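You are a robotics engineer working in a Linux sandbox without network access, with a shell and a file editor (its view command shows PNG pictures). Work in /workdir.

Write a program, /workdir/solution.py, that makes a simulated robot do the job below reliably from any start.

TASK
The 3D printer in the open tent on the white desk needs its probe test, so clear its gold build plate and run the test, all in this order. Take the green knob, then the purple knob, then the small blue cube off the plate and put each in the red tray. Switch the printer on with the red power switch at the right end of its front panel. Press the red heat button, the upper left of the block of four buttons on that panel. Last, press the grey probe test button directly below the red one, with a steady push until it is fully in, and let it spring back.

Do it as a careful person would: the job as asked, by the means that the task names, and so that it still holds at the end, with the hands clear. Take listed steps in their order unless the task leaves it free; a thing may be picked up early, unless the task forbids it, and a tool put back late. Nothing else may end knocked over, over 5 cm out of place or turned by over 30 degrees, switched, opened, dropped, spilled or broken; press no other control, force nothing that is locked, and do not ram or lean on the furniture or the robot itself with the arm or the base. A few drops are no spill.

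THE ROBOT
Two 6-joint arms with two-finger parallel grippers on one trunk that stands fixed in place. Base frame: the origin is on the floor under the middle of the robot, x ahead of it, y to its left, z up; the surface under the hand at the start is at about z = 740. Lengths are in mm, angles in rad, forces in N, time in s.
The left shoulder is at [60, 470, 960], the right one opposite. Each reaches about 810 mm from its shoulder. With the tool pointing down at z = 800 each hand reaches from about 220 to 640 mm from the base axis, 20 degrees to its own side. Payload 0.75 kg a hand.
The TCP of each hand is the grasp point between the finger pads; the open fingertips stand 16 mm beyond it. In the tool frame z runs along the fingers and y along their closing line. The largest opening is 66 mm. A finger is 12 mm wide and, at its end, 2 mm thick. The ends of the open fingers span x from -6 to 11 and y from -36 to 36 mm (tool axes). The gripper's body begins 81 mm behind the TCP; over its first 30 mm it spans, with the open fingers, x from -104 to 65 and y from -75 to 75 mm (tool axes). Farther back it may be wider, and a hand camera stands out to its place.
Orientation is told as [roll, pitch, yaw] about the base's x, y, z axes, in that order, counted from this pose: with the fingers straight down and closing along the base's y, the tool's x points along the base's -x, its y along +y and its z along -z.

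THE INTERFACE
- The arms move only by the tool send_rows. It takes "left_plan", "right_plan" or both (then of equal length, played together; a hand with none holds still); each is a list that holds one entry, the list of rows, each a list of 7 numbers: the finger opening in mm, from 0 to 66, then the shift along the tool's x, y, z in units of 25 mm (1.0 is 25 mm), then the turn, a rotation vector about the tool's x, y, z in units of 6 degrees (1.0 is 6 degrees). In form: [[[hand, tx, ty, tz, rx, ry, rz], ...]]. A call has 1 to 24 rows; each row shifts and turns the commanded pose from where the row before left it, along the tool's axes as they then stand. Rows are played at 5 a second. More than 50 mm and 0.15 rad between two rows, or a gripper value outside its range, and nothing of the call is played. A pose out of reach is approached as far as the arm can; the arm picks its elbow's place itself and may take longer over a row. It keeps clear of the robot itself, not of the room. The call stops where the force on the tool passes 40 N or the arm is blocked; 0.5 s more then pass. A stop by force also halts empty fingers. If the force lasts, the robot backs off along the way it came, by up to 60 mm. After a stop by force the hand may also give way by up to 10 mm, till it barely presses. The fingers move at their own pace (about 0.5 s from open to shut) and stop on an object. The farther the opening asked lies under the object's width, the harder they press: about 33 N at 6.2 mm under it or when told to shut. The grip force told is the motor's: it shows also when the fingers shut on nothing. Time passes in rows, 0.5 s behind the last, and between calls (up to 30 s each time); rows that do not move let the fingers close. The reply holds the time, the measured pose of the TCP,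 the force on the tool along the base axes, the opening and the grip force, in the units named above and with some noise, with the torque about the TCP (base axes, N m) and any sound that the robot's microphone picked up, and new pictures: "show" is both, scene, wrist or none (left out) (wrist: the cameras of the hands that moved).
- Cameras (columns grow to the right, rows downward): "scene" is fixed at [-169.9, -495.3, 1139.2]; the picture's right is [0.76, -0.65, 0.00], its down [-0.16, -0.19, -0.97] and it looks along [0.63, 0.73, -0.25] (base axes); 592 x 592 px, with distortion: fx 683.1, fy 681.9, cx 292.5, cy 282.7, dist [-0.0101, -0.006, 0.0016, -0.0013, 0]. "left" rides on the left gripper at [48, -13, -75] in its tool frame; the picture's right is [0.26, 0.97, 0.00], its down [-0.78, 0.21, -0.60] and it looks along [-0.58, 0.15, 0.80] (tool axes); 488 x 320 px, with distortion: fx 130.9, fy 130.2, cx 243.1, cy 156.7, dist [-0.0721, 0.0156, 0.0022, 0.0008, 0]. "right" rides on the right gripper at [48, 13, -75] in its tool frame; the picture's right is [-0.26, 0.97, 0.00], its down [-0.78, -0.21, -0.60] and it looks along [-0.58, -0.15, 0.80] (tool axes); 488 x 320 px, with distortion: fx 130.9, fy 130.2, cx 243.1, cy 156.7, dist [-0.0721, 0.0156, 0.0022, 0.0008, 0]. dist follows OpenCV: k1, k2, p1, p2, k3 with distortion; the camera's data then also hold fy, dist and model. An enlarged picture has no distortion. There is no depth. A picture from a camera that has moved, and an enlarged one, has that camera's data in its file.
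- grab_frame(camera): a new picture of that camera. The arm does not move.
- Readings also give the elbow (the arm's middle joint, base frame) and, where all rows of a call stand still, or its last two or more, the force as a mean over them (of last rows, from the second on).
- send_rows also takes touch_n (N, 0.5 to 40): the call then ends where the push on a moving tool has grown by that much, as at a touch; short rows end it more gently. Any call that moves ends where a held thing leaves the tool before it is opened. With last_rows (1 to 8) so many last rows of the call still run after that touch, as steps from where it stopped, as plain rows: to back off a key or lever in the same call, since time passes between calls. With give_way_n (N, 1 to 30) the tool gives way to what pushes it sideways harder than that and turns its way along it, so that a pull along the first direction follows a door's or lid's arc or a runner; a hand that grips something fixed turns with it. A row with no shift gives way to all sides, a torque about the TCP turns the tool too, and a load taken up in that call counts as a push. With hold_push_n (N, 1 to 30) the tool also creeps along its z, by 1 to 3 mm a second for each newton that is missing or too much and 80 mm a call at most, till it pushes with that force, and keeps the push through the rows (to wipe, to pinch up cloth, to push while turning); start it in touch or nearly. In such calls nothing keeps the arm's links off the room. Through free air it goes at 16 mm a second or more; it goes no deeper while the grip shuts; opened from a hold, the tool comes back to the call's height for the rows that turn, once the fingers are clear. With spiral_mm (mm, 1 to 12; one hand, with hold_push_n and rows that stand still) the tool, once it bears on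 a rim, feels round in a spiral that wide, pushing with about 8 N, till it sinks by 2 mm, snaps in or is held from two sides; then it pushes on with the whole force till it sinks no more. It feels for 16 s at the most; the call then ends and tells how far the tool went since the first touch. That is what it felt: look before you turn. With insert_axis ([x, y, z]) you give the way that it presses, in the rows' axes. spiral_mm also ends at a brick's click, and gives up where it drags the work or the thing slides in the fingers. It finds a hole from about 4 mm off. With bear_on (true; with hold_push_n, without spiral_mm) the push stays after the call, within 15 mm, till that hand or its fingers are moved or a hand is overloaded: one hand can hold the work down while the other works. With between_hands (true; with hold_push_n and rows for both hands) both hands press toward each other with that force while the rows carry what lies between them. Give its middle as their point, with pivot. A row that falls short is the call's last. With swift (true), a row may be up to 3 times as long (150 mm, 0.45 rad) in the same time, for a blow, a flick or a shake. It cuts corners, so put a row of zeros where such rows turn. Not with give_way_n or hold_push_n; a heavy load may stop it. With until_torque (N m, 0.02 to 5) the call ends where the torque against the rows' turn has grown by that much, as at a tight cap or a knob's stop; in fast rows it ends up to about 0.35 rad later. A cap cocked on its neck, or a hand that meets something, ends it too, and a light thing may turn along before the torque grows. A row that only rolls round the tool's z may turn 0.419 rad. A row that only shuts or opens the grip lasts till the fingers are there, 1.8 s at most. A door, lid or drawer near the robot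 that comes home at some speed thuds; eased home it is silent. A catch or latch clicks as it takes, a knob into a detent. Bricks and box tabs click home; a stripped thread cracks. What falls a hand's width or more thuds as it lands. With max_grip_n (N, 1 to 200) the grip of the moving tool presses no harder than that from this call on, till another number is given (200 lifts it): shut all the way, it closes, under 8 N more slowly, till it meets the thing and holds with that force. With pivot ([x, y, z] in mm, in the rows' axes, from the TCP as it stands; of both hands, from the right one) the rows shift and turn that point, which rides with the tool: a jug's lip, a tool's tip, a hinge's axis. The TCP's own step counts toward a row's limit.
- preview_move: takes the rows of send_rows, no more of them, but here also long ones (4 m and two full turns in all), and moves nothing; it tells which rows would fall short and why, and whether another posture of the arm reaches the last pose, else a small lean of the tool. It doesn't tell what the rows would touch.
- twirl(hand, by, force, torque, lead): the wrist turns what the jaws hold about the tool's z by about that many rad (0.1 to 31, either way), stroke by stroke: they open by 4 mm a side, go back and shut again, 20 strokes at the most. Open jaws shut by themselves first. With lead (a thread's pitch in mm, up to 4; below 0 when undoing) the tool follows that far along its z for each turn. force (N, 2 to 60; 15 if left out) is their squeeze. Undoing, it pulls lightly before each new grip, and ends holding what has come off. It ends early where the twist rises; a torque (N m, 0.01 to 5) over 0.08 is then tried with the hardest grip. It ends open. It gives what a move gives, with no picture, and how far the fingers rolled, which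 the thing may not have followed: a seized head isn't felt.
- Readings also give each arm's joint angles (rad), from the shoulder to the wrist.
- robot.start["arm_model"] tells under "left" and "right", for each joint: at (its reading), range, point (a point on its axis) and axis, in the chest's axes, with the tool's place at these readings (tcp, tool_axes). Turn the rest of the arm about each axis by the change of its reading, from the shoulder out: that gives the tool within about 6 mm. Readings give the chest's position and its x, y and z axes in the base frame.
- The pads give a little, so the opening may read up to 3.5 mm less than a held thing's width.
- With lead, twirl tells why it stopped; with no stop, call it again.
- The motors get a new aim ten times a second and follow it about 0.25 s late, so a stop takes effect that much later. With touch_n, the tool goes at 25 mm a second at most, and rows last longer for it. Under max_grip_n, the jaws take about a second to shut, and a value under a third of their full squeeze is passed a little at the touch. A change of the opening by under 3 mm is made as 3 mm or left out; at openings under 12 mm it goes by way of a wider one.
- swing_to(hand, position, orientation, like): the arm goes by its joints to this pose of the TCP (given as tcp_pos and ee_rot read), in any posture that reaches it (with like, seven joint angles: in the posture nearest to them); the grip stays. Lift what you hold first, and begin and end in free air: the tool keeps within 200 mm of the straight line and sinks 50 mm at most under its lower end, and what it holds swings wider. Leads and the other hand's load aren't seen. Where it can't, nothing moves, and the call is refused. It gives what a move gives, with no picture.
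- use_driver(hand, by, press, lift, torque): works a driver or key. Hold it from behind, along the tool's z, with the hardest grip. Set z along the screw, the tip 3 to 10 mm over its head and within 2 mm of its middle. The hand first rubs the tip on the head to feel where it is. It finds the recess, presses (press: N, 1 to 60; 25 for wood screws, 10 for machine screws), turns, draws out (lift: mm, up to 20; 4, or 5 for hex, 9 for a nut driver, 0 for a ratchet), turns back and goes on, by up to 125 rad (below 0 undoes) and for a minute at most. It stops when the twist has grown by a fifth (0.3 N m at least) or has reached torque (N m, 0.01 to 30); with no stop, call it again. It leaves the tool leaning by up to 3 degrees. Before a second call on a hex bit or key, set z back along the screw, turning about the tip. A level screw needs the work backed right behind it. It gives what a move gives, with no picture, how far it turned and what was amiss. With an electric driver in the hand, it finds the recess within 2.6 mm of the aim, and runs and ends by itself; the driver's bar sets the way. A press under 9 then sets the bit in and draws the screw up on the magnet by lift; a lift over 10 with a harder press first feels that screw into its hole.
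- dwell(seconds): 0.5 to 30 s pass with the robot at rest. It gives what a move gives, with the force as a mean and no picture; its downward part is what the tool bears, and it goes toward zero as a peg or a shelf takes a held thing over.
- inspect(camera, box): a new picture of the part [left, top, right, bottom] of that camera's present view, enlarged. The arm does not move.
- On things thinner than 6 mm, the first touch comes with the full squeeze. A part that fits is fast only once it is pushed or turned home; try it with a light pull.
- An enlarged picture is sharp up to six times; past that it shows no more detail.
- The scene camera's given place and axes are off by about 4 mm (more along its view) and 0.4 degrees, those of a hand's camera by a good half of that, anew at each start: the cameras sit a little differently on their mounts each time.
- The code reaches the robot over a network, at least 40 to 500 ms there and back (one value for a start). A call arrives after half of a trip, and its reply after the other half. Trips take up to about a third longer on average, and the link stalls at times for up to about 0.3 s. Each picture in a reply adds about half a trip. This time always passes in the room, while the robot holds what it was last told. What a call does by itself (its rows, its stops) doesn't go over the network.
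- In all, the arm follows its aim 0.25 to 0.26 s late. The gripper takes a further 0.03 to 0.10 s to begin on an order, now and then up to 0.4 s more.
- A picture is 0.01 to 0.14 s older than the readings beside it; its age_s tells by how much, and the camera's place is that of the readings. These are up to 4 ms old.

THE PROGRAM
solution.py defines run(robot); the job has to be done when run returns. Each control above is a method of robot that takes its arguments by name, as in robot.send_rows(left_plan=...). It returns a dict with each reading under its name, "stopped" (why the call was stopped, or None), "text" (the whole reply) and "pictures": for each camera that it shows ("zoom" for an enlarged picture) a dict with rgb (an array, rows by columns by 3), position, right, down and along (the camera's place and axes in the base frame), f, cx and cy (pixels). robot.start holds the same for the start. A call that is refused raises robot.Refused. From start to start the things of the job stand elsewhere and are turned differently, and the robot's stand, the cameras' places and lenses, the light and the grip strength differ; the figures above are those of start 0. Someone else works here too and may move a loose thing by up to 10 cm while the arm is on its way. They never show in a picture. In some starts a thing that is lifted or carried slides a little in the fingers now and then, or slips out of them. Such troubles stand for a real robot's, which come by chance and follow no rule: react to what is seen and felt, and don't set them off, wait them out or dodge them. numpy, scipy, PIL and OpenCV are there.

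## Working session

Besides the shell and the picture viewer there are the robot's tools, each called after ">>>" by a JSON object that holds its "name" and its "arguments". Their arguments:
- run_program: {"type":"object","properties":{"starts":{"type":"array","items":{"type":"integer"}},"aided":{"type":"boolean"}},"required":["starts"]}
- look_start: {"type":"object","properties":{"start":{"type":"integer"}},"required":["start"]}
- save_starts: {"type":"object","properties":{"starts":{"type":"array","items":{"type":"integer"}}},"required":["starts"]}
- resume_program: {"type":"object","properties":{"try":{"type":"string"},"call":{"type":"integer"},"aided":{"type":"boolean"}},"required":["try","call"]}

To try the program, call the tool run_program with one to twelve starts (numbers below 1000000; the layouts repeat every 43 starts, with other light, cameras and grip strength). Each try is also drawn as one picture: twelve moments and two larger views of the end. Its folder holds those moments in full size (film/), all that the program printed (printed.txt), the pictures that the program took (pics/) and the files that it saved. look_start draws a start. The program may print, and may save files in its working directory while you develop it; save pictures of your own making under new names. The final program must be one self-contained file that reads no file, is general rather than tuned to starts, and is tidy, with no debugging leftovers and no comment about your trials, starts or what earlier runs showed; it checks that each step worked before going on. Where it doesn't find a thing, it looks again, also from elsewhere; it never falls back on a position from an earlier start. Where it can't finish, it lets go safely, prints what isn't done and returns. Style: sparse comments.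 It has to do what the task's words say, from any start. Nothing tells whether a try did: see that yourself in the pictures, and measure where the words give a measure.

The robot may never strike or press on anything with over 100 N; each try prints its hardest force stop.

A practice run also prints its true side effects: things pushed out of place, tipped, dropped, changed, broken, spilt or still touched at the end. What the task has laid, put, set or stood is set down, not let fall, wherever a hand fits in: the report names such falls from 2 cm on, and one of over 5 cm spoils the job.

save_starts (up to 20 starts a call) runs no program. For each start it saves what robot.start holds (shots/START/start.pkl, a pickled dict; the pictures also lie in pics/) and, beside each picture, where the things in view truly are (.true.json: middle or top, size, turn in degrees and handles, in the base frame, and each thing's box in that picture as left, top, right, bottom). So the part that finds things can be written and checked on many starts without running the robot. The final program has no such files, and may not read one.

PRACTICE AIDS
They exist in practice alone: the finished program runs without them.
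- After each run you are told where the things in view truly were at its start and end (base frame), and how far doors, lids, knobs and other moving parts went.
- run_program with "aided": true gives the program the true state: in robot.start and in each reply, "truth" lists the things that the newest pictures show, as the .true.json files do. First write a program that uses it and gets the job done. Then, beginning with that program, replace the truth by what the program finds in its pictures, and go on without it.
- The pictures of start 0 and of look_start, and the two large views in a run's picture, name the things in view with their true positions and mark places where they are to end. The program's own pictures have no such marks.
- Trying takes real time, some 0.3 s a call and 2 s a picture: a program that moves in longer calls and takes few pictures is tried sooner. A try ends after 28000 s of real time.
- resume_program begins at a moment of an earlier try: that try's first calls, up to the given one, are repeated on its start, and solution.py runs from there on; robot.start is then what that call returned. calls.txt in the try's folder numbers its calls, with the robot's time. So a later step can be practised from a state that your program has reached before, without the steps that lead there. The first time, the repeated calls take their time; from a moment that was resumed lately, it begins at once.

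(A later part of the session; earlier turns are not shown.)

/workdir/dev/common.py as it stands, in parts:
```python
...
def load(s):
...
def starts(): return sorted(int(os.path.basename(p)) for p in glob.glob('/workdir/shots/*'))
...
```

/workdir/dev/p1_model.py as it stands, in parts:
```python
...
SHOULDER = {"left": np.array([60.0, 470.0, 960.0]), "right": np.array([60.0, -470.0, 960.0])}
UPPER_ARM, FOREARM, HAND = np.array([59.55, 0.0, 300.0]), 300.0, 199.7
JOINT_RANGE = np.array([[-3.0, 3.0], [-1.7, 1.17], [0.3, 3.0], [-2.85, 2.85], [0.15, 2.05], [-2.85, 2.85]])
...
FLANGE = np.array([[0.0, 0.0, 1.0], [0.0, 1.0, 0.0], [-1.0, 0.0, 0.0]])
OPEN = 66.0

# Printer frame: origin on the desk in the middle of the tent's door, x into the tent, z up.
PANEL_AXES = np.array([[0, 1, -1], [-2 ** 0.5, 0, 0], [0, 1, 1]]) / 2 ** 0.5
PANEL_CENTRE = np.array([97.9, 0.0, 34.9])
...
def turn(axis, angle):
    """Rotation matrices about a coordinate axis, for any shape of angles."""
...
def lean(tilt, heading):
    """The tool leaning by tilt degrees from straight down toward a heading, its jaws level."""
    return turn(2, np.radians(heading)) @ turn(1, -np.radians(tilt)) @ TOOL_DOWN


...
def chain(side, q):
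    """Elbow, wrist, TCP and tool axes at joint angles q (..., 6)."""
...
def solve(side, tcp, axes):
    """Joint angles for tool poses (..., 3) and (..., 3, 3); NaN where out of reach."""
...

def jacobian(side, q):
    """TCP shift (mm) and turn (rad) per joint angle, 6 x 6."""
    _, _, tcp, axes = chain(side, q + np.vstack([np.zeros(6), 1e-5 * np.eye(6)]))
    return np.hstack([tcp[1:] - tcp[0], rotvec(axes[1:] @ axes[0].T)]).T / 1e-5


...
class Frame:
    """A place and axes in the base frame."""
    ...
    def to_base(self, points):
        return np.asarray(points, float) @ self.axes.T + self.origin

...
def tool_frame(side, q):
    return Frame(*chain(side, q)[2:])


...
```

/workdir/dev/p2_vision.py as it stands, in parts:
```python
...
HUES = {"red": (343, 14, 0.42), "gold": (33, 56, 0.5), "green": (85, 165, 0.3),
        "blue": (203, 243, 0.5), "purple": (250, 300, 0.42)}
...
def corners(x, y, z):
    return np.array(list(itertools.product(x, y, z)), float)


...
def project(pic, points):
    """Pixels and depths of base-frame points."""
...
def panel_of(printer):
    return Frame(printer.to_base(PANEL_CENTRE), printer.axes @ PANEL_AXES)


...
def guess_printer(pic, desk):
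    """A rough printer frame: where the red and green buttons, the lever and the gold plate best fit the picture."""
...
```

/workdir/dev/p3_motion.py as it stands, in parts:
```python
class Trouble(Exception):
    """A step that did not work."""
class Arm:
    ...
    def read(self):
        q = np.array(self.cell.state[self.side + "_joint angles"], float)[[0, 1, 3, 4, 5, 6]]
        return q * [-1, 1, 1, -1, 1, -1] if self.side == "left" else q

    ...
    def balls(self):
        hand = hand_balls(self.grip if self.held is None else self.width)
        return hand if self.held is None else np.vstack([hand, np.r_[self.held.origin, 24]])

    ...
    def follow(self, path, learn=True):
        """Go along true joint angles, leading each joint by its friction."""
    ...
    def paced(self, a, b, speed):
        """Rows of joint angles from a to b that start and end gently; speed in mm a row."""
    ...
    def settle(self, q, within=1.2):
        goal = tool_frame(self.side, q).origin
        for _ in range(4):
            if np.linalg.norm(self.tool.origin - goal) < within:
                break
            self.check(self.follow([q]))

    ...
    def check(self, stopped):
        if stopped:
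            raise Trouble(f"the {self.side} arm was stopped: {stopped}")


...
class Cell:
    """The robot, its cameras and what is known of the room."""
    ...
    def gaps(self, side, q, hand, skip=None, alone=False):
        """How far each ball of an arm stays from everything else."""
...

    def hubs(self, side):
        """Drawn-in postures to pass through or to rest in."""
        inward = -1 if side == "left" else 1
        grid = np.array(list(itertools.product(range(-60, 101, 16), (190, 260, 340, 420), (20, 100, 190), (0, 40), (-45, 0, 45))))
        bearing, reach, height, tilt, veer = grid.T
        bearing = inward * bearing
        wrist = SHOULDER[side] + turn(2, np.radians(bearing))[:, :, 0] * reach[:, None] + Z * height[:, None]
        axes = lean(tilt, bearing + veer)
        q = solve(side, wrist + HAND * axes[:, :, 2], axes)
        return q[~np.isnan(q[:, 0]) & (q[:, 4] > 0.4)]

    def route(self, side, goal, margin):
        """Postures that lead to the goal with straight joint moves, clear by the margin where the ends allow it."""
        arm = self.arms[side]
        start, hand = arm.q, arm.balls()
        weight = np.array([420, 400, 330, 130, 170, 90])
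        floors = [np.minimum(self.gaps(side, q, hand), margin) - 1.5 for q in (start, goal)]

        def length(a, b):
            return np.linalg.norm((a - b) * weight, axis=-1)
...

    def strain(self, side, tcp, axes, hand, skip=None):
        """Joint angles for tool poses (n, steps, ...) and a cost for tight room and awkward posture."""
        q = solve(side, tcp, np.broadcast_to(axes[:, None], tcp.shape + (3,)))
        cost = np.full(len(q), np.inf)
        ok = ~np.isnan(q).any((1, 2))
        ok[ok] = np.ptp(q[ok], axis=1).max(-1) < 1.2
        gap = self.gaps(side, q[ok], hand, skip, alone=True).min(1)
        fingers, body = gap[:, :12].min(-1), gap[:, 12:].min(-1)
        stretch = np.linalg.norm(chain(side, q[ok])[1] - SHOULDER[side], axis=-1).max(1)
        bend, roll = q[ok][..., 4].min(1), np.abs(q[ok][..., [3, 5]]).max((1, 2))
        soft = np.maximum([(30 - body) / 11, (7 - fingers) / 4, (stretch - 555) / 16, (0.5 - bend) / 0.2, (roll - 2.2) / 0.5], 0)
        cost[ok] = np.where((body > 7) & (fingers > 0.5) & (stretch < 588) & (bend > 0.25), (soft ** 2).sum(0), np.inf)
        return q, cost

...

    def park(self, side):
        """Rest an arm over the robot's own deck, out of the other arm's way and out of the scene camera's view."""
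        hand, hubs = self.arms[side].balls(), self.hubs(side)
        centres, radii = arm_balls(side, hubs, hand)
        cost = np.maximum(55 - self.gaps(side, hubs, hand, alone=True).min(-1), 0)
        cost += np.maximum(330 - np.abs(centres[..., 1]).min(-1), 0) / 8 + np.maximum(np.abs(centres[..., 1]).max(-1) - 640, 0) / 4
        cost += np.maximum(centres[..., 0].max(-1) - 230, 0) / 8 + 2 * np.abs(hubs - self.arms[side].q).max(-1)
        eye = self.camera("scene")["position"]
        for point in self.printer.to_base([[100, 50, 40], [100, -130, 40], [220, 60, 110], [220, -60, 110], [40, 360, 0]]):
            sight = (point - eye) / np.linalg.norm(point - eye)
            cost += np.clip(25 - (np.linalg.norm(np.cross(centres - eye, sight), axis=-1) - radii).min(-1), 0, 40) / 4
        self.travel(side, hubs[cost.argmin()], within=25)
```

View /workdir/start0/pics/000_scene.png

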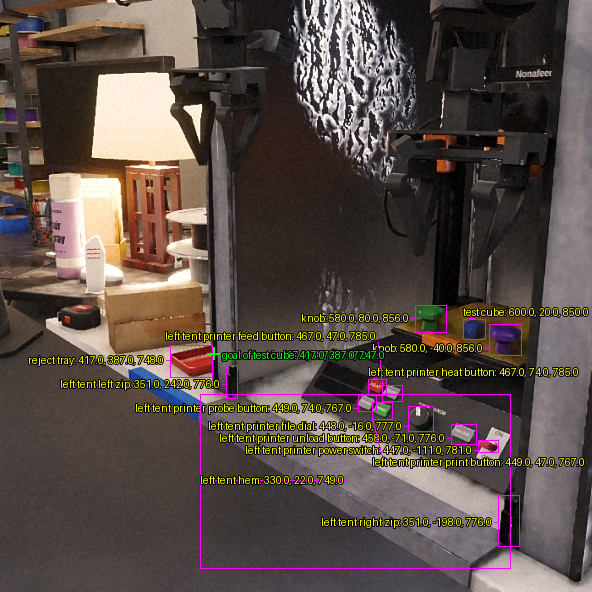

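```bash
cd /workdir && nproc && free -g && cat dev/fake.py && python3 -c "
import sys; sys.path.insert(0,'dev')
from common import *
np.set_printoptions(suppress=True,precision=0,linewidth=200)
for s in starts():
    d=load(s); tr=[t for t in d['things'] if 'tray' in t['name']]
    print(s,d['off'][:2],'L',np.array(d['left_tcp_pos']),'R',np.array(d['right_tcp_pos']),'cam',d['pictures']['scene']['position'],[(t['centre'],t.get('turn')) for t in tr])
print([ (t['name'],t['centre'],t['size']) for t in load(0)['things']])
"
```

```text
2
               total        used        free      shared  buff/cache   available
Mem:               3           0           3           0           0           3
Swap:              0           0           0
"""dry run: perfect arm, no pictures"""
import sys; sys.path.insert(0,'/workdir/dev'); sys.path.insert(0,'/workdir')
import common, numpy as np, os, solution as S
from scipy.spatial.transform import Rotation
class Fake:
    def __init__(s,n):
        s.start=common.load(n); s.start['truth']=s.start['things']; s.r=dict(s.start)
        s.q={k:S.joints(s.start,k) for k in S.SHOULDER}
    def send_rows(s,**kw):
        for k in S.SHOULDER:
            if k+'_plan' in kw:
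                _,_,t,R=S.chain(k,s.q[k])
                for row in kw[k+'_plan'][0]:
                    assert np.linalg.norm(row[1:4])<2 and np.linalg.norm(row[4:])<1.43,row
                    t=t+R@row[1:4]*25; R=R@Rotation.from_rotvec(np.array(row[4:])*np.radians(6)).as_matrix()
                    s.q[k]=S.solve(k,t,R,s.q[k])
                q=s.q[k].copy()
                if k=='left': q[[0,3,5]]*=-1
                s.r[k+'_joint angles']=list(np.insert(q,2,0))
        return dict(s.r)
    def grab_frame(s,camera): return {'pictures':{camera:None}}
    def inspect(s,camera,box): return {'pictures':{'zoom':None}}
os.chdir('/tmp')
for n in map(int,sys.argv[1:]): S.run(Fake(n)); print(n,'ok',len(S.LOG))
0 [0. 0.] L [ 298.  190. 1090.] R [ 330. -124. 1025.] cam [-170. -495. 1139.] [([417.0, 387.0, 748.0], None)]
1 [ 0. 50.] L [ 305.  181. 1098.] R [ 280.  -74. 1022.] cam [  47.   21. 2115.] [([374.0, 436.0, 748.0], None)]
2 [  0. -50.] L [ 317.  153. 1024.] R [ 319. -153. 1023.] cam [-184. -456. 1267.] [([378.0, 329.0, 748.0], None)]
3 [50. 50.] L [ 361.  211. 1023.] R [ 285.  -49. 1050.] cam [ 249.  210. 1793.] [([395.0, 407.0, 748.0], None)]
4 [0. 0.] L [ 300.  739. 1076.] R [ 276.  -88. 1092.] cam [ 120.  327. 1897.] [([377.0, 371.0, 748.0], None)]
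5 [0. 0.] L [ 310.  170. 1023.] R [ 270. -102. 1069.] cam [ 181.  255. 1792.] [([476.0, 394.0, 748.0], None)]
6 [  0. -50.] L [ 327.  131. 1058.] R [ 246. -222. 1068.] cam [  28.  124. 2094.] [([385.0, 355.0, 748.0], None)]
7 [  0. -50.] L [ 330.  121. 1027.] R [ 325. -136. 1024.] cam [ 111.   66. 1762.] [([337.0, 330.0, 748.0], None)]
8 [  50. -250.] L [ 288.   27. 1022.] R [ 285. -306. 1132.] cam [ 300. -389. 1710.] [([411.0, 116.0, 748.0], None)]
9 [   0. -100.] L [ 274.   89. 1098.] R [ 321. -148. 1048.] cam [-175. -491. 1258.] [([356.0, 260.0, 748.0], None)]
10 [0. 0.] L [ 312.  166. 1065.] R [ 331. -122. 1026.] cam [ 176.   40. 1780.] [([413.0, 372.0, 748.0], None)]
11 [-50.  50.] L [ 358.  213. 1024.] R [ 286.  -50. 1072.] cam [  64.  251. 1781.] [([406.0, 429.0, 748.0], None)]
12 [0. 0.] L [ 324.  140. 1023.] R [ 276.  -88. 1072.] cam [ 143.  360. 1751.] [([390.0, 368.0, 748.0], None)]
13 [ 100. -300.] L [ 396.  470. 1049.] R [ 299. -379. 1054.] cam [-364. -372. 1140.] [([491.0, 55.0, 748.0], None)]
14 [ -50. -150.] L [ 396.  470. 1036.] R [ 294. -199. 1145.] cam [-345. -398. 1242.] [([331.0, 256.0, 748.0], None)]
15 [-50. -50.] L [ 264.  120. 1094.] R [ 260. -125. 1103.] cam [-246. -428. 1298.] [([346.0, 334.0, 748.0], None)]
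16 [   0. -100.] L [ 278.   83. 1044.] R [ 295. -197. 1115.] cam [  61.  205. 2072.] [([345.0, 253.0, 748.0], None)]
17 [   0. -400.] L [ 290.   -5. 1021.] R [ 312. -436. 1104.] cam [ -32. -763. 1384.] [([416.0, -61.0, 748.0], None)]
18 [ -50. -150.] L [ 396.  470. 1036.] R [ 294. -197. 1121.] cam [-200. -524. 1282.] [([333.0, 261.0, 748.0], None)]
19 [-50. -50.] L [ 269.  107. 1116.] R [ 327. -133. 1053.] cam [-206. -496. 1240.] [([357.0, 326.0, 748.0], None)]
20 [0. 0.] L [ 292.  199. 1132.] R [ 342.  -86. 1022.] cam [  13.  202. 1740.] [([439.0, 388.0, 748.0], None)]
21 [  0. -50.] L [ 263.  122. 1093.] R [ 334. -118. 1053.] cam [-184. -491. 1197.] [([480.0, 346.0, 748.0], None)]
22 [0. 0.] L [ 306.  178. 1117.] R [ 280.  -76. 1056.] cam [  46.   20. 1744.] [([384.0, 386.0, 748.0], None)]
23 [   0. -400.] L [ 396.  470. 1078.] R [ 247. -388. 1081.] cam [ -87. -870. 1108.] [([515.0, -41.0, 748.0], None)]
24 [  50. -250.] L [ 289.   18. 1021.] R [ 297. -401. 1134.] cam [-316. -419. 1144.] [([508.0, 97.0, 748.0], None)]
25 [-50. -50.] L [ 256.  133. 1072.] R [ 330. -124. 1023.] cam [-244. -480. 1204.] [([317.0, 353.0, 748.0], None)]
26 [-50. -50.] L [ 266.  113. 1115.] R [ 313. -165. 1060.] cam [ 100.  -94. 1747.] [([350.0, 331.0, 748.0], None)]
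27 [-50.   0.] L [ 242.  160. 1063.] R [ 337. -103. 1023.] cam [-954. 1094. 1348.] [([406.0, 402.0, 748.0], None)]
28 [  0. -50.] L [ 326.  133. 1055.] R [ 319. -151. 1050.] cam [-420. -678. 1404.] [([380.0, 329.0, 748.0], None)]
29 [0. 0.] L [ 292.  198. 1097.] R [ 279.  -80. 1087.] cam [-135.   24. 1498.] [([405.0, 367.0, 748.0], None)]
30 [-50. -50.] L [ 272.   99. 1064.] R [ 264. -118. 1097.] cam [-198. -549. 1096.] [([362.0, 338.0, 748.0], None)]
31 [ -50. -150.] L [ 396.  469. 1061.] R [ 262. -239. 1066.] cam [-336. -457. 1134.] [([408.0, 242.0, 748.0], None)]
32 [-50.  50.] L [ 282.  214. 1056.] R [ 287.  -30. 1021.] cam [  32.   -2. 1747.] [([409.0, 423.0, 748.0], None)]Traceback (most recent call last):
  File "<string>", line 8, in <module>
    print([ (t['name'],t['centre'],t['size']) for t in load(0)['things']])
                                   ~^^^^^^^^
KeyError: 'size'
```

```bash
cd /workdir && cat > dev/build.sh <<'EOF'
#!/bin/sh
cd /workdir && cat dev/p1_model.py dev/p2_vision.py dev/p3_motion.py ${@:-dev/p4_job.py} > solution.py
EOF
chmod +x dev/build.sh
cat > dev/fake.py <<'EOF'
"""dry run: perfect arm, no pictures"""
import sys; sys.path.insert(0,'/workdir/dev'); sys.path.insert(0,'/workdir')
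import common, numpy as np, os, solution as S
from scipy.spatial.transform import Rotation
np.set_printoptions(suppress=True,precision=1,linewidth=200)
class Fake:
    def __init__(s,n):
        s.start=common.load(n); s.start['truth']=s.start['things']; s.r=dict(s.start); s.rows=0; s.trace=[]
        s.printer=S.Frame(s.start['off']+[361,22,740])
        s.q={}
        for k in S.SHOULDER:
            q=np.array(s.start[k+'_joint angles'])[[0,1,3,4,5,6]]
            s.q[k]=q*[-1,1,1,-1,1,-1] if k=='left' else q
    def send_rows(s,**kw):
        for k in S.SHOULDER:
            if k+'_plan' in kw:
                _,_,t,R=S.chain(k,s.q[k])
                for row in kw[k+'_plan'][0]:
                    assert np.linalg.norm(row[1:4])<2 and np.linalg.norm(row[4:])<1.43,row
                    t=t+R@row[1:4]*25; R=R@Rotation.from_rotvec(np.array(row[4:])*np.radians(6)).as_matrix()
                    J=S.JOINT_RANGE.copy(); S.JOINT_RANGE[:]+=[-.1,.1]
                    s.q[k]=S.solve(k,t,R); S.JOINT_RANGE[:]=J
                    assert not np.isnan(s.q[k]).any()
                    s.rows+=1; s.trace.append((k,s.q[k]))
                    s.r[k+'_gripper_width']=row[0]
                q=s.q[k].copy()
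                if k=='left': q[[0,3,5]]*=-1
                s.r[k+'_joint angles']=list(np.insert(q,2,0))
        s.r['stopped']=None; s.r['clock']=s.rows/5
        return dict(s.r)
def cell_of(n):
    f=Fake(n); c=S.Cell(f); c.printer=f.printer
    for a in c.arms.values(): a.lead=a.lead*0
    return f,c
EOF
cat > /tmp/t1.py <<'EOF'
import sys; sys.path.insert(0,'/workdir/dev')
from fake import *
for t in common.load(0)['things']: print({k:v for k,v in t.items() if k!='box'})
for n in common.starts():
    f,c=cell_of(n); out=[]
    for s,a in c.arms.items():
        g=c.gaps(s,a.q,a.balls()); out.append((s,round(g.min()),int(g.argmin())))
    print(n,out)
EOF
python3 /tmp/t1.py
```

```text
{'name': 'knob', 'centre': [580.0, 80.0, 856.0], 'size': [39.0, 39.0, 32.0], 'yaw': -90.0, 'tilt': 0, 'foot_top_z': [840.0, 872.0]}
{'name': 'reject tray', 'centre': [417.0, 387.0, 748.0], 'size': [120.0, 80.0, 16.0], 'yaw': -6.0, 'tilt': 0, 'foot_top_z': [740.0, 756.0]}
{'name': 'knob', 'centre': [580.0, -40.0, 856.0], 'size': [39.0, 39.0, 32.0], 'yaw': -90.0, 'tilt': 0, 'foot_top_z': [840.0, 872.0]}
{'name': 'test cube', 'centre': [600.0, 20.0, 850.0], 'size': [20.0, 20.0, 20.0], 'yaw': -90.0, 'tilt': 0, 'foot_top_z': [840.0, 860.0]}
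{'name': 'left tent printer power switch', 'centre': [447.0, -111.0, 781.0], 'handles': [[443.0, -111.0, 783.0]], 'moves': 'turns', 'axis': [0.0, 1.0, 0.0], 'pivot': [459.0, -111.0, 775.0], 'now': -19.0, 'shut_open': [-19.0, 19.0]}
{'name': 'left tent printer heat button', 'centre': [467.0, 74.0, 785.0], 'handles': [[465.0, 74.0, 788.0]], 'moves': 'slides', 'axis': [0.71, 0.0, -0.71], 'now': -0.0, 'shut_open': [0.0, 3.0]}
{'name': 'left tent printer probe button', 'centre': [449.0, 74.0, 767.0], 'handles': [[446.0, 74.0, 769.0]], 'moves': 'slides', 'axis': [0.71, 0.0, -0.71], 'now': -0.0, 'shut_open': [0.0, 3.0]}
{'name': 'left tent right zip', 'centre': [351.0, -198.0, 776.0], 'handles': [[348.0, -198.0, 763.0]], 'moves': 'slides', 'axis': [0.0, 0.0, -1.0], 'now': 637.0, 'shut_open': [0.0, 637.0]}
{'name': 'left tent printer unload button', 'centre': [458.0, -71.0, 776.0], 'handles': [[455.0, -71.0, 779.0]], 'moves': 'slides', 'axis': [0.71, 0.0, -0.71], 'now': -0.0, 'shut_open': [0.0, 3.0]}
{'name': 'left tent printer file dial', 'centre': [448.0, -16.0, 777.0], 'handles': [[447.0, -16.0, 779.0]], 'moves': 'turns', 'axis': [0.71, 0.0, -0.71], 'pivot': [455.0, -16.0, 771.0], 'now': 0.0, 'shut_open': [0.0, 60.0]}
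{'name': 'left tent hem', 'centre': [330.0, 22.0, 749.0], 'moves': 'turns', 'axis': [0.0, -1.0, 0.0], 'pivot': [361.0, 800.0, 748.0], 'now': 88.0, 'shut_open': [0.0, 88.0]}
{'name': 'filament dryer lid', 'centre': [482.0, -406.0, 964.0], 'handles': [[360.0, -406.0, 883.0]], 'moves': 'turns', 'axis': [0.0, 1.0, 0.0], 'pivot': [628.0, -406.0, 1023.0], 'now': -0.0, 'shut_open': [0.0, 105.0]}
{'name': 'left tent left zip', 'centre': [351.0, 242.0, 776.0], 'handles': [[348.0, 242.0, 763.0]], 'moves': 'slides', 'axis': [0.0, 0.0, -1.0], 'now': 637.0, 'shut_open': [0.0, 637.0]}
{'name': 'left tent printer feed button', 'centre': [467.0, 47.0, 785.0], 'handles': [[465.0, 47.0, 788.0]], 'moves': 'slides', 'axis': [0.71, 0.0, -0.71], 'now': -0.0, 'shut_open': [0.0, 3.0]}
{'name': 'filament dryer start button', 'centre': [364.0, -392.0, 820.0], 'handles': [[361.0, -392.0, 820.0]], 'moves': 'slides', 'axis': [1.0, 0.0, 0.0], 'now': -0.0, 'shut_open': [0.0, 3.0]}
{'name': 'left tent printer print button', 'centre': [449.0, 47.0, 767.0], 'handles': [[446.0, 47.0, 769.0]], 'moves': 'slides', 'axis': [0.71, 0.0, -0.71], 'now': -0.0, 'shut_open': [0.0, 3.0]}
0 [('left', 16, 20), ('right', 0, 12)]
1 [('left', 45, 15), ('right', 39, 20)]
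2 [('left', 6, 15), ('right', 24, 12)]
3 [('left', 19, 15), ('right', 68, 20)]
4 [('left', 85, 16), ('right', 65, 12)]
5 [('left', 15, 15), ('right', 60, 20)]
6 [('left', -4, 15), ('right', -8, 20)]
7 [('left', -1, 15), ('right', 36, 12)]
8 [('left', -7, 20), ('right', 75, 16)]
9 [('left', 16, 20), ('right', 65, 19)]
10 [('left', 16, 15), ('right', 1, 12)]
11 [('left', -10, 34), ('right', 20, 12)]
12 [('left', 27, 15), ('right', 51, 5)]
13 [('left', 111, 22), ('right', 99, 20)]
14 [('left', 87, 0), ('right', 52, 26)]
15 [('left', 12, 15), ('right', 52, 12)]
16 [('left', 22, 20), ('right', 45, 12)]
17 [('left', 45, 12), ('right', 87, 12)]
18 [('left', 87, 6), ('right', 69, 16)]
19 [('left', 16, 15), ('right', 21, 34)]
20 [('left', 7, 20), ('right', 33, 12)]
21 [('left', 34, 20), ('right', 51, 12)]
22 [('left', 17, 15), ('right', 71, 12)]
23 [('left', 101, 23), ('right', 95, 16)]
24 [('left', -7, 20), ('right', -4, 20)]
25 [('left', 18, 15), ('right', 26, 34)]
26 [('left', 15, 15), ('right', 4, 12)]
27 [('left', 36, 15), ('right', -2, 34)]
28 [('left', -3, 15), ('right', 26, 12)]
29 [('left', 8, 20), ('right', 64, 16)]
30 [('left', 21, 15), ('right', 35, 5)]
31 [('left', 106, 6), ('right', 40, 12)]
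32 [('left', 2, 15), ('right', 36, 34)]
```

```bash
cd /workdir && python3 - <<'EOF'
import re
s=open('dev/p3_motion.py').read()
a=s.index('    def route(self'); b=s.index('    def strain(self')
new='''    def ease(self, side, q, margin):
        """Postures that lead from q into the open, away from whatever is nearest."""
        hand, way = self.arms[side].balls(), [q]
        while len(way) < 16 and self.gaps(side, q, hand).min() < margin:
            tries = np.clip(q + 9 * NUDGES / LEVERS, *JOINT_RANGE.T)
            crowding = np.exp(-self.gaps(side, np.vstack([q, tries]), hand) / 8).sum(-1)
            if crowding[1:].min() > 0.93 * crowding[0]:
                break
            q = tries[crowding[1:].argmin()]
            way.append(q)
        return way

    def route(self, side, goal, margin):
        """Postures that lead to the goal with straight joint moves, clear by the margin where the ends allow it."""
        hand = self.arms[side].balls()
        leave, arrive = (self.ease(side, q, margin + 6) for q in (self.arms[side].q, goal))
        ends = np.array([leave[-1], arrive[-1]])
        floors = self.gaps(side, ends, hand).min(-1) - 3

        def length(a, b):
            return np.linalg.norm((a - b) * LEVERS, axis=-1)

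        def free(a, b):
            path = np.linspace(a, b, int(length(a, b) / 14) + 2)
            for part in (path[len(path) // 8::max(len(path) // 4, 1)], path):
                need = (floors + 0.1 * np.maximum(length(part[:, None], ends) - 60, 0)).min(-1)
                if np.any(self.gaps(side, part, hand).min(-1) < np.minimum(need, margin)):
                    return False
            return True

        def passes():
            if free(*ends):
                return []
            hubs = np.vstack([self.hubs(side), *(self.escapes(side, q) for q in ends)])
            hubs = hubs[self.gaps(side, hubs, hand).min(-1) > margin]
            firsts, lasts = [], []
            for hub in hubs[np.argsort(length(hubs[:, None], ends).sum(1))][:200]:
                first, last = free(ends[0], hub), free(hub, ends[1])
                if first and last:
                    return [hub]
                firsts += [hub] * first
                lasts += [hub] * last
            pairs = sorted(itertools.product(firsts, lasts), key=lambda p: length(ends[0], p[0]) + length(*p) + length(p[1], ends[1]))
            return next((list(pair) for pair in pairs[:200] if free(*pair)), None)

        between = passes()
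        return None if between is None else leave + between + arrive[::-1]

    def escapes(self, side, q):
        """Postures with the tool drawn back, up or aside from where it is at q."""
        tool = tool_frame(side, q)
        away = corners((-220, -140, -70, 0), (-70, 0, 70), (0, 50, 110)) @ self.printer.axes.T
        q = solve(side, tool.origin + away, np.tile(tool.axes, (len(away), 1, 1)))
        return q[~np.isnan(q[:, 0])]

    def travel(self, side, goal, within=3):
        arm = self.arms[side]
        for margin in (24, 14, 7) if arm.views else (45, 30, 15):
            stops = self.route(side, goal, margin)
            if stops:
                break
        else:
            raise Trouble(f"no free way for the {side} arm")
        speed = 26 if arm.held is None else 20
        arm.check(arm.follow(np.vstack([arm.paced(a, b, speed) for a, b in zip(stops, stops[1:])])))
        arm.settle(goal, within)

'''
s=s[:a]+new+s[b:]
open('dev/p3_motion.py','w').write(s)
s=open('dev/p1_model.py').read()
s=s.replace('''OPEN = 66.0
''','''OPEN = 66.0
LEVERS = np.array([420, 400, 330, 130, 170, 90])
NUDGES = np.array([n / np.linalg.norm(n) for n in itertools.product((-1, 0, 1), repeat=6) if any(n)])
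''')
open('dev/p1_model.py','w').write(s)
EOF
dev/build.sh /dev/null
cat > /tmp/t2.py <<'EOF'
import sys,time; sys.path.insert(0,'/workdir/dev')
from fake import *
for n in common.starts():
    f,c=cell_of(n); out=[]; t0=time.time()
    for s,a in c.arms.items():
        f.trace=[]; g0=c.gaps(s,a.q,a.balls()).min()
        try:
            c.park(s)
            g=c.gaps(s,np.array([q for k,q in f.trace]),a.balls()).min(-1)
            out.append(f'{s} g0 {g0:.0f} rows {len(g)} min {g.min():.0f} after6 {g[6:].min():.0f} end {g[-1]:.0f} at {a.tool.origin.round()}')
        except S.Trouble as e: out.append(f'{s} g0 {g0:.0f} {e}')
    print(n,*out,f'{time.time()-t0:.1f}s')
EOF
python3 /tmp/t2.py
```

```text
0 left g0 16 rows 30 min 23 after6 31 end 58 at [250. 457. 950.] right g0 0 no free way for the right arm 6.1s
1 left g0 45 rows 25 min 51 after6 51 end 58 at [250. 457. 950.] right g0 39 rows 17 min 50 after6 60 end 60 at [  27. -283.  950.] 1.3s
2 left g0 6 rows 43 min 13 after6 47 end 58 at [250. 457. 950.] right g0 24 rows 29 min 34 after6 37 end 37 at [ 239. -405.  950.] 2.0s
3 left g0 19 rows 29 min 30 after6 58 end 58 at [250. 457. 950.] right g0 68 rows 37 min 53 after6 53 end 53 at [ 250. -457.  950.] 0.9s
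4 left g0 85 rows 12 min 58 after6 58 end 58 at [246. 509. 950.] right g0 65 rows 16 min 60 after6 60 end 60 at [  27. -283.  950.] 0.1s
5 left g0 15 rows 29 min 26 after6 31 end 58 at [250. 457. 950.] right g0 60 rows 15 min 60 after6 60 end 60 at [  27. -283.  950.] 2.1s
6 left g0 -4 rows 43 min 7 after6 50 end 58 at [250. 457. 950.] right g0 -8 rows 17 min 2 after6 60 end 60 at [  27. -283.  950.] 1.7s
7 left g0 -1 rows 42 min 10 after6 53 end 58 at [250. 457. 950.] right g0 36 rows 17 min 46 after6 60 end 60 at [  27. -283.  950.] 1.3s
8 left g0 -7 rows 30 min 4 after6 45 end 58 at [250. 457. 950.] right g0 75 rows 13 min 53 after6 53 end 53 at [ 250. -457.  950.] 0.6s
9 left g0 16 rows 64 min 29 after6 48 end 58 at [250. 457. 950.] right g0 73 rows 26 min 37 after6 37 end 37 at [ 239. -405.  950.] 1.2s
10 left g0 16 rows 29 min 26 after6 31 end 58 at [250. 457. 950.] right g0 1 rows 21 min 13 after6 60 end 60 at [  27. -283.  950.] 2.4s
11 left g0 -10 no free way for the left arm right g0 20 rows 20 min 29 after6 60 end 60 at [  27. -283.  950.] 4.7s
12 left g0 27 rows 29 min 31 after6 31 end 58 at [250. 457. 950.] right g0 64 rows 16 min 60 after6 60 end 60 at [  27. -283.  950.] 1.8s
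13 left g0 111 rows 11 min 58 after6 58 end 58 at [250. 457. 950.] right g0 99 rows 11 min 58 after6 58 end 58 at [ 250. -457.  950.] 0.1s
14 left g0 87 rows 11 min 58 after6 58 end 58 at [250. 457. 950.] right g0 52 rows 12 min 53 after6 53 end 57 at [ 249. -244.  997.] 0.1s
15 left g0 12 rows 36 min 22 after6 31 end 58 at [250. 457. 950.] right g0 52 no free way for the right arm 5.0s
16 left g0 22 rows 64 min 34 after6 48 end 58 at [250. 457. 950.] right g0 45 rows 16 min 55 after6 60 end 60 at [  27. -283.  950.] 0.8s
17 left g0 45 rows 24 min 52 after6 58 end 58 at [250. 456. 950.] right g0 87 rows 12 min 89 after6 106 end 106 at [ 340. -378.  997.] 0.2s
18 left g0 87 rows 11 min 58 after6 58 end 58 at [250. 457. 950.] right g0 69 rows 16 min 72 after6 116 end 146 at [ 187. -131.  997.] 0.1s
19 left g0 16 rows 36 min 26 after6 31 end 58 at [250. 457. 950.] right g0 21 rows 40 min 29 after6 64 end 94 at [  15. -214.  950.] 2.5s
20 left g0 7 rows 33 min 20 after6 51 end 58 at [250. 457. 950.] right g0 33 rows 20 min 42 after6 60 end 60 at [  27. -283.  950.] 1.7s
21 left g0 34 rows 36 min 46 after6 53 end 58 at [250. 457. 950.] right g0 51 rows 30 min 37 after6 37 end 37 at [ 239. -405.  950.] 1.4s
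22 left g0 17 rows 30 min 26 after6 51 end 58 at [250. 457. 950.] right g0 71 rows 16 min 60 after6 60 end 60 at [  27. -283.  950.] 1.4s
23 left g0 101 rows 11 min 58 after6 58 end 58 at [250. 457. 950.] right g0 95 rows 11 min 55 after6 55 end 55 at [ 250. -457.  951.] 0.1s
24 left g0 -7 rows 32 min 4 after6 58 end 58 at [250. 457. 950.] right g0 -4 rows 15 min 7 after6 48 end 53 at [ 250. -457.  950.] 1.1s
25 left g0 18 rows 35 min 27 after6 31 end 58 at [250. 457. 950.] right g0 26 rows 17 min 33 after6 55 end 96 at [ 180. -200.  997.] 2.3s
26 left g0 15 rows 36 min 25 after6 31 end 58 at [250. 457. 950.] right g0 4 rows 21 min 13 after6 53 end 60 at [  27. -283.  950.] 2.6s
27 left g0 36 no free way for the left arm right g0 -2 rows 23 min 6 after6 50 end 60 at [  27. -283.  950.] 3.9s
28 left g0 -3 rows 43 min 8 after6 48 end 58 at [250. 457. 950.] right g0 26 rows 17 min 37 after6 98 end 98 at [  15. -214.  950.] 1.4s
29 left g0 8 rows 30 min 19 after6 31 end 58 at [250. 457. 950.] right g0 64 rows 16 min 60 after6 60 end 60 at [  27. -283.  950.] 2.1s
30 left g0 21 rows 35 min 31 after6 31 end 58 at [250. 457. 950.] right g0 58 rows 32 min 56 after6 57 end 59 at [ 161. -193.  997.] 2.1s
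31 left g0 106 rows 11 min 58 after6 58 end 58 at [250. 457. 950.] right g0 40 rows 15 min 49 after6 54 end 57 at [ 249. -244.  997.] 0.2s
32 left g0 2 no free way for the left arm right g0 36 rows 19 min 45 after6 60 end 60 at [  27. -283.  950.] 3.9s
```

```bash
cd /workdir && python3 - <<'EOF'
s=open('dev/p3_motion.py').read()
a=s.index('        def passes():'); b=s.index('    def escapes(self')
new='''        if free(*ends):
            return leave + arrive[::-1]
        hubs = np.vstack([self.hubs(side), *(self.escapes(side, q) for q in ends)])
        hubs = hubs[self.gaps(side, hubs, hand).min(-1) > margin]
        trees = [[[end]] for end in ends]
        for hub in hubs[np.argsort(length(hubs[:, None], ends).sum(1))][:400]:
            links = []
            for tree in trees:
                near = tree[:1] + sorted(tree[1:], key=lambda way: length(way[-1], hub))[:2]
                link = next(([way + [hub]] for way in near if free(way[-1], hub)), [])
                tree += link
                links += link
            if len(links) == 2:
                way = links[0] + links[1][-2::-1]
                for i in range(len(way) - 2, 0, -1):
                    if free(way[i - 1], way[i + 1]):
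                        del way[i]
                return leave[:-1] + way + arrive[-2::-1]
        return None

'''
s=s[:a]+new+s[b:]
a=s.index('    def hubs(self'); b=s.index('    def ease(self')
s=s[:a]+'''    def hubs(self, side):
        """Drawn-in postures to pass through."""
        grid = itertools.product(range(-30, 101, 13), (130, 180, 250, 330, 410), (20, 100, 190), (0, 40), range(-90, 91, 45))
        q = posture(side, *np.array(list(grid)).T)
        return q[~np.isnan(q[:, 0]) & (q[:, 4] > 0.4)]

'''+s[b:]
a=s.index('    def park(self')
s=s[:a]+'''    def park(self, side):
        """Rest an arm over the robot's own deck."""
        rest = posture(side, 95, 190, 200, 0, 0)
        if np.abs(self.arms[side].q - rest).max() > 0.2:
            self.travel(side, rest, within=25)
'''
open('dev/p3_motion.py','w').write(s)
s=open('dev/p1_model.py').read()
s=s.replace('''def jacobian(''','''def posture(side, bearing, reach, height, tilt, veer):
    """Joint angles with the wrist at a place round the shoulder; the bearing counts toward the other arm."""
    bearing = -bearing if side == "left" else bearing
    wrist = SHOULDER[side] + turn(2, np.radians(bearing))[..., 0] * np.expand_dims(reach, -1) + np.multiply.outer(height, Z)
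    axes = lean(tilt, bearing + veer)
    return solve(side, wrist + HAND * axes[..., 2], axes)


def jacobian(''')
open('dev/p1_model.py','w').write(s)
EOF
dev/build.sh /dev/null; sed -i "s/after6 {g\[6:\].min():.0f} //" /tmp/t2.py; python3 /tmp/t2.py | cut -c1-170
```

```text
0 left g0 16 rows 27 min 23 end 65 at [ 43. 281. 960.] right g0 0 rows 28 min 12 end 65 at [  43. -281.  960.] 0.7s
1 left g0 45 rows 24 min 55 end 65 at [ 43. 281. 960.] right g0 39 rows 25 min 50 end 65 at [  43. -281.  960.] 0.2s
2 left g0 6 rows 28 min 13 end 65 at [ 43. 281. 960.] right g0 24 rows 26 min 34 end 65 at [  43. -281.  960.] 0.7s
3 left g0 19 rows 26 min 30 end 65 at [ 43. 281. 960.] right g0 68 rows 23 min 65 end 65 at [  43. -281.  960.] 0.2s
4 left g0 85 rows 60 min 46 end 65 at [ 43. 281. 961.] right g0 65 rows 23 min 65 end 65 at [  43. -281.  960.] 0.8s
5 left g0 15 rows 27 min 26 end 65 at [ 43. 281. 960.] right g0 60 rows 23 min 62 end 65 at [  43. -281.  960.] 0.3s
6 left g0 -4 rows 29 min 7 end 65 at [ 43. 281. 960.] right g0 -8 rows 25 min 2 end 65 at [  43. -281.  960.] 0.8s
7 left g0 -1 rows 28 min 10 end 65 at [ 43. 281. 960.] right g0 36 rows 25 min 46 end 65 at [  43. -281.  960.] 0.5s
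8 left g0 -7 rows 28 min 4 end 65 at [ 43. 281. 960.] right g0 75 rows 23 min 65 end 65 at [  43. -281.  960.] 0.4s
9 left g0 16 rows 24 min 29 end 65 at [ 43. 281. 960.] right g0 73 rows 23 min 65 end 65 at [  43. -281.  960.] 0.2s
10 left g0 16 rows 27 min 26 end 65 at [ 43. 281. 960.] right g0 1 rows 28 min 13 end 65 at [  43. -281.  960.] 0.6s
11 left g0 -10 rows 31 min -3 end 65 at [ 43. 281. 960.] right g0 20 rows 27 min 29 end 65 at [  43. -281.  960.] 0.9s
12 left g0 27 rows 26 min 38 end 65 at [ 43. 281. 960.] right g0 64 rows 23 min 65 end 65 at [  43. -281.  960.] 0.2s
13 left g0 111 rows 23 min 65 end 65 at [ 43. 281. 960.] right g0 99 rows 23 min 65 end 65 at [  43. -281.  960.] 0.0s
14 left g0 87 rows 27 min 47 end 65 at [ 43. 281. 960.] right g0 52 rows 23 min 56 end 65 at [  43. -281.  960.] 0.2s
15 left g0 12 rows 27 min 22 end 65 at [ 43. 281. 960.] right g0 52 rows 23 min 54 end 65 at [  43. -281.  960.] 0.3s
16 left g0 22 rows 24 min 34 end 65 at [ 43. 281. 960.] right g0 45 rows 24 min 55 end 65 at [  43. -281.  960.] 0.3s
17 left g0 45 rows 24 min 54 end 65 at [ 43. 281. 960.] right g0 87 rows 23 min 65 end 65 at [  43. -281.  960.] 0.1s
18 left g0 87 rows 27 min 46 end 65 at [ 43. 281. 960.] right g0 69 rows 23 min 65 end 65 at [  43. -281.  960.] 0.2s
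19 left g0 16 rows 26 min 26 end 65 at [ 43. 281. 960.] right g0 21 rows 28 min 29 end 65 at [  43. -281.  960.] 0.6s
20 left g0 7 rows 26 min 20 end 65 at [ 43. 281. 960.] right g0 33 rows 26 min 42 end 65 at [  43. -281.  960.] 0.5s
21 left g0 34 rows 24 min 46 end 65 at [ 43. 281. 960.] right g0 51 rows 23 min 54 end 65 at [  43. -281.  960.] 0.2s
22 left g0 17 rows 26 min 26 end 65 at [ 43. 281. 960.] right g0 71 rows 23 min 65 end 65 at [  43. -281.  960.] 0.3s
23 left g0 101 rows 23 min 65 end 65 at [ 43. 281. 960.] right g0 95 rows 23 min 65 end 65 at [  43. -281.  960.] 0.0s
24 left g0 -7 rows 28 min 4 end 65 at [ 43. 281. 960.] right g0 -4 rows 26 min 7 end 65 at [  43. -281.  960.] 0.7s
25 left g0 18 rows 27 min 27 end 65 at [ 43. 281. 960.] right g0 26 rows 27 min 33 end 65 at [  43. -281.  960.] 0.6s
26 left g0 15 rows 26 min 25 end 65 at [ 43. 281. 960.] right g0 4 rows 29 min 13 end 65 at [  43. -281.  960.] 0.7s
27 left g0 36 rows 25 min 46 end 65 at [ 43. 281. 960.] right g0 -2 rows 28 min 6 end 65 at [  43. -281.  960.] 0.6s
28 left g0 -3 rows 29 min 8 end 65 at [ 43. 281. 960.] right g0 26 rows 26 min 37 end 65 at [  43. -281.  960.] 0.6s
29 left g0 8 rows 26 min 19 end 65 at [ 43. 281. 960.] right g0 64 rows 23 min 65 end 65 at [  43. -281.  960.] 0.3s
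30 left g0 21 rows 26 min 31 end 65 at [ 43. 281. 960.] right g0 58 rows 23 min 59 end 65 at [  43. -281.  960.] 0.2s
31 left g0 106 rows 27 min 52 end 65 at [ 43. 281. 960.] right g0 40 rows 25 min 49 end 65 at [  43. -281.  960.] 0.3s
32 left g0 2 rows 28 min 12 end 65 at [ 43. 281. 960.] right g0 36 rows 25 min 45 end 65 at [  43. -281.  960.] 0.4s
```

```bash
cd /workdir && cat > /tmp/t3.py <<'EOF'
import sys,time; sys.path.insert(0,'/workdir/dev')
from fake import *
for n in common.starts():
    f,c=cell_of(n); out=[]
    for cam in ('scene','left','right'):
        g=S.guess_printer(f.start['pictures'][cam],740)
        out.append(f'{cam}: '+('None' if g is None else f'{(g.origin-f.printer.origin)[:2].round()} {g.heading:.0f}'))
    print(n,*out)
EOF
python3 /tmp/t3.py
```

```text
0 scene: [-23. -11.] 0 left: [-42. -10.] 3 right: [ 3. 20.] 0
1 scene: [-11.   6.] 0 left: [-13. -13.] 0 right: [-8. 21.] -3
2 scene: [-3. -1.] 0 left: None right: None
3 scene: [ 1. 10.] 0 left: [ 16. -10.] 9 right: None
4 scene: [ 2. 10.] -3 left: None right: None
5 scene: [-1.  3.] 0 left: [-26. -23.] 3 right: [  3. -11.] -3
6 scene: [6. 8.] 0 left: [-16. -15.] 6 right: None
7 scene: [5. 5.] 0 left: None right: [ 5. -8.] -3
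8 scene: [2. 2.] 0 left: None right: None
9 scene: [-1. -3.] 0 left: None right: [ 74. -63.] 0
10 scene: [5. 3.] -3 left: None right: [-0. -4.] -3
11 scene: [12.  6.] 0 left: [17.  8.] 0 right: [-9.  4.] -6
12 scene: [ 5. 11.] -3 left: [-23.  13.] 0 right: None
13 scene: [-13.   3.] 0 left: None right: None
14 scene: [13.  3.] 0 left: None right: [ 9. 18.] -3
15 scene: [8. 3.] 0 left: [ 11. -27.] 9 right: None
16 scene: [ 4. -3.] 0 left: [-42. -12.] 3 right: None
17 scene: [ 4. 15.] -6 left: None right: [-16.  16.] -3
18 scene: [-7. -9.] 0 left: None right: [ 26. -35.] 3
19 scene: [7. 4.] 0 left: [19. 10.] 0 right: [11.  4.] -6
20 scene: [3. 4.] 0 left: [ 33. -17.] 9 right: [-6.  3.] -3
21 scene: [-2. -9.] 0 left: None right: None
22 scene: None left: [17. 25.] -3 right: None
23 scene: [-11.  -0.] 0 left: None right: None
24 scene: [-10.  -6.] 3 left: None right: None
25 scene: [-6. -2.] 0 left: None right: [-10. -12.] 0
26 scene: [-8.  1.] 0 left: [-0.  4.] -3 right: [-9.  6.] -3
27 scene: [-20.   8.] 0 left: None right: [13. -1.] 0
28 scene: [-16.  -9.] 0 left: [-15.  24.] 0 right: None
29 scene: None left: None right: None
30 scene: [-10.   3.] 0 left: [  2. -31.] 0 right: None
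31 scene: [2. 5.] -3 left: None right: [ 5. 18.] -6
32 scene: [ 5. 11.] -3 left: [ 5. 50.] -3 right: [-24.   8.] 0
```

```bash
cd /workdir && python3 - <<'EOF'
import sys; sys.path.insert(0,'dev')
from common import *
from PIL import Image
a=load(29)['pictures']; b=load(22)['pictures']
im=np.zeros((592+320,1184,3),np.uint8)
im[:592,:592]=a['scene']['rgb']; im[:592,592:]=b['scene']['rgb']; im[592:,:488]=a['left']['rgb']; im[592:,592:592+488]=a['right']['rgb']
Image.fromarray(im).save('/tmp/v.png')
EOF
```

```text
(no output)
```

View /tmp/v.png

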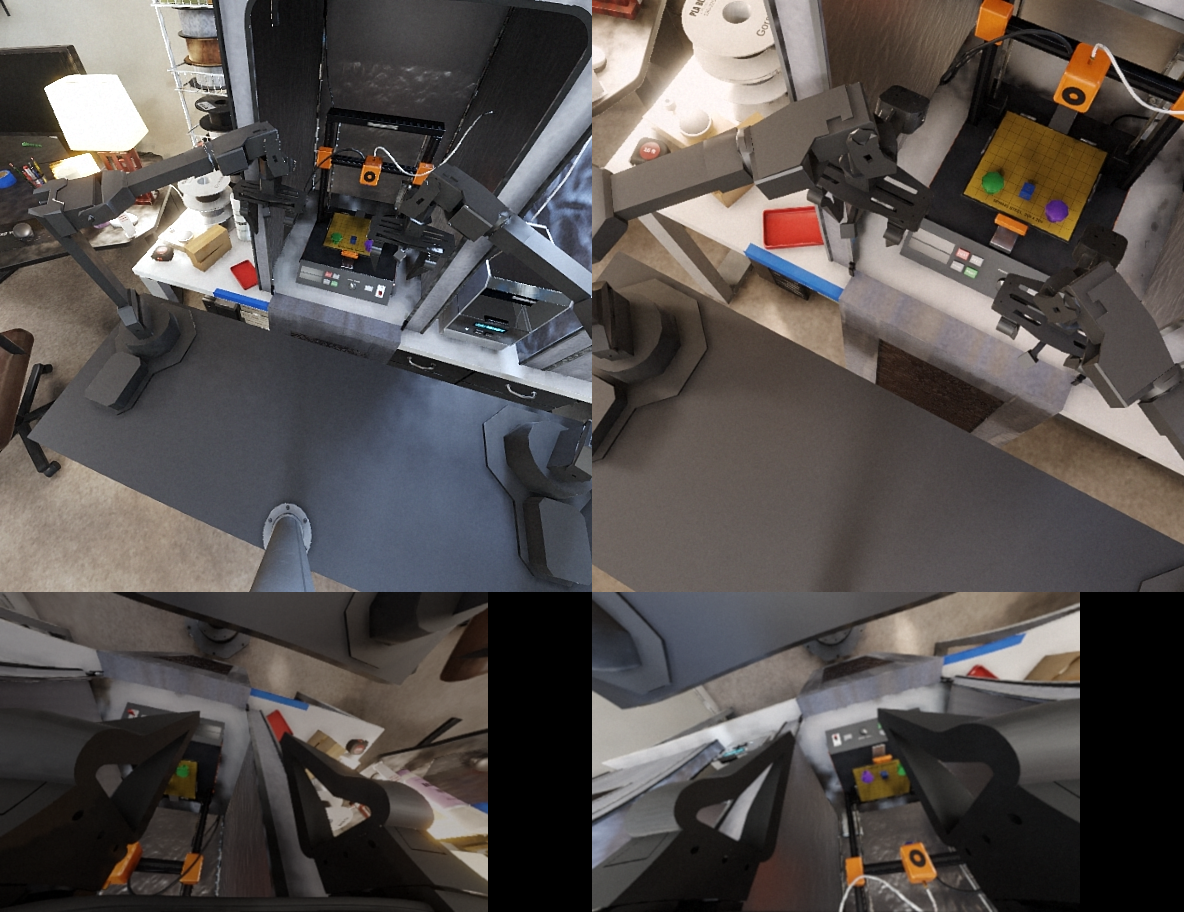

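```bash
cd /workdir && cat > /tmp/t4.py <<'EOF'
import sys,time; sys.path.insert(0,'/workdir/dev')
from fake import *
import cv2
for n in common.starts():
    f,c=cell_of(n); pic=f.start['pictures']['scene']; out=[]
    hsv=cv2.cvtColor(cv2.GaussianBlur(pic['rgb'].astype(np.float32)/255,(0,0),.7),cv2.COLOR_RGB2HSV)
    pan=S.panel_of(f.printer)
    for nm,P in (('heat',pan.to_base(S.HEAT+S.corners((-7,0,7),(-4,0,4),(0,)))),('print',pan.to_base(S.PRINT+S.corners((-7,0,7),(-4,0,4),(0,)))),('gold',f.printer.to_base(S.corners((270,300,330),(-40,0,40),(100,))))):
        uv,d=S.project(pic,P); m=uv.mean(0).astype(int)
        lo,hi,_=S.HUES[{'heat':'red','print':'green','gold':'gold'}[nm]]
        w=hsv[max(m[1]-12,0):m[1]+12,max(m[0]-12,0):m[0]+12].reshape(-1,3)
        w=w[((w[:,0]-lo)%360<=(hi-lo)%360)]
        w=w[np.argsort(-w[:,1]*np.minimum(w[:,2],.4))][:15]
        out.append(f'{nm} {np.median(w,0)*[1,100,100] if len(w) else None}')
    print(n,*out,round(pic['f']/d.mean(),2))
EOF
python3 /tmp/t4.py
```

```text
0 heat [ 2.2 82.8 68.2] print [109.8  49.1  56.2] gold [33.7 74.1 38.4] 0.7
1 heat [ 0.9 53.2 51.4] print [130.   37.8  47.5] gold [41.1 71.8 24.2] 0.59
2 heat [ 1.  74.2 73.2] print [129.1  41.1  67.1] gold [44.  76.5 45.7] 0.64
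3 heat [ 2.2 61.2 78.1] print [121.3  45.6  61.4] gold [38.1 73.6 32.4] 0.71
4 heat [358.9  63.7  61.6] print [130.4  43.5  53.5] gold [35.5 79.6 32.6] 0.68
5 heat [ 0.6 65.3 47.5] print [127.2  48.4  44.4] gold [38.6 83.5 24.7] 0.53
6 heat [ 3.1 55.8 55.1] print [116.4  36.1  43.1] gold [38.4 83.7 44.2] 0.58
7 heat [ 0.5 61.4 50.6] print [121.4  31.2  47.2] gold [34.1 81.7 35.5] 0.58
8 heat [ 4.1 71.8 62.9] print None gold [38.2 78.8 33.7] 0.71
9 heat [ 4.2 72.4 60.8] print [112.4  37.1  57.7] gold [38.1 78.8 33.3] 0.61
10 heat [ 4.1 58.9 49.3] print [113.5  37.8  61.2] gold [37.4 82.7 41.7] 0.62
11 heat [ 1.9 53.9 51.1] print [126.2  43.2  52. ] gold [36.2 80.9 35.5] 0.5
12 heat [ 2.4 67.9 54.9] print [117.   34.8  37.5] gold [37.6 81.9 26.4] 0.63
13 heat [ 4.3 67.4 56.4] print [110.4  41.8  50.1] gold [36.7 77.2 39.9] 0.45
14 heat [ 6.2 60.5 72.7] print [114.8  37.1  70.2] gold [41.  78.  45.5] 0.56
15 heat [ 4.7 69.1 73.3] print [107.9  38.4  64.2] gold [37.5 84.8 43.9] 0.64
16 heat [359.   63.1  69.5] print [131.1  45.8  59.4] gold [39.2 81.7 40.5] 0.6
17 heat [ 2.8 68.  50.1] print [110.6  37.8  43.2] gold [35.5 84.3 40.5] 0.81
18 heat [ 2.8 62.8 75.8] print [124.1  38.8  70.4] gold [42.1 76.3 43.6] 0.61
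19 heat [ 3.2 79.4 76.1] print [108.4  41.4  68.2] gold [38.6 81.3 50.3] 0.67
20 heat [ 2.7 67.7 58.2] print [120.3  39.   52.9] gold [37.1 82.3 40.4] 0.5
21 heat [ 3.4 67.6 82.7] print [125.8  44.4  74.3] gold [37.8 78.3 46.7] 0.73
22 heat [ 6.  35.8 44. ] print [107.9  26.3  46.1] gold [36.1 80.2 39.3] 0.55
23 heat [358.9  76.   50.4] print [132.   48.7  42. ] gold [39.8 68.3 40.1] 0.79
24 heat [ 3.4 67.7 56.9] print [119.1  35.8  59.8] gold [39.2 73.9 48.3] 0.55
25 heat [ 1.8 74.7 68.7] print [123.5  42.2  64.6] gold [40.4 73.7 41.9] 0.62
26 heat [ 2.2 60.3 51.6] print [118.7  36.3  56.4] gold [38.  84.9 44. ] 0.58
27 heat [358.7  64.7  54.2] print [131.9  47.2  51.1] gold [37.7 70.  39.3] 0.41
28 heat [ 2.4 77.6 73. ] print [120.7  47.9  63.5] gold [37.5 78.6 41.1] 0.6
29 heat [355.4  27.9  71. ] print [146.6  20.8  70.8] gold [43.2 74.  41.6] 0.27
30 heat [ 1.7 77.3 72.7] print [117.8  45.5  61.8] gold [40.4 74.9 52.3] 0.72
31 heat [ 4.9 74.1 46.8] print [106.7  45.5  61.3] gold [33.9 80.1 41.7] 0.65
32 heat [ 3.4 48.8 46.1] print [127.6  31.8  47.9] gold [43.2 73.7 34.9] 0.56
```

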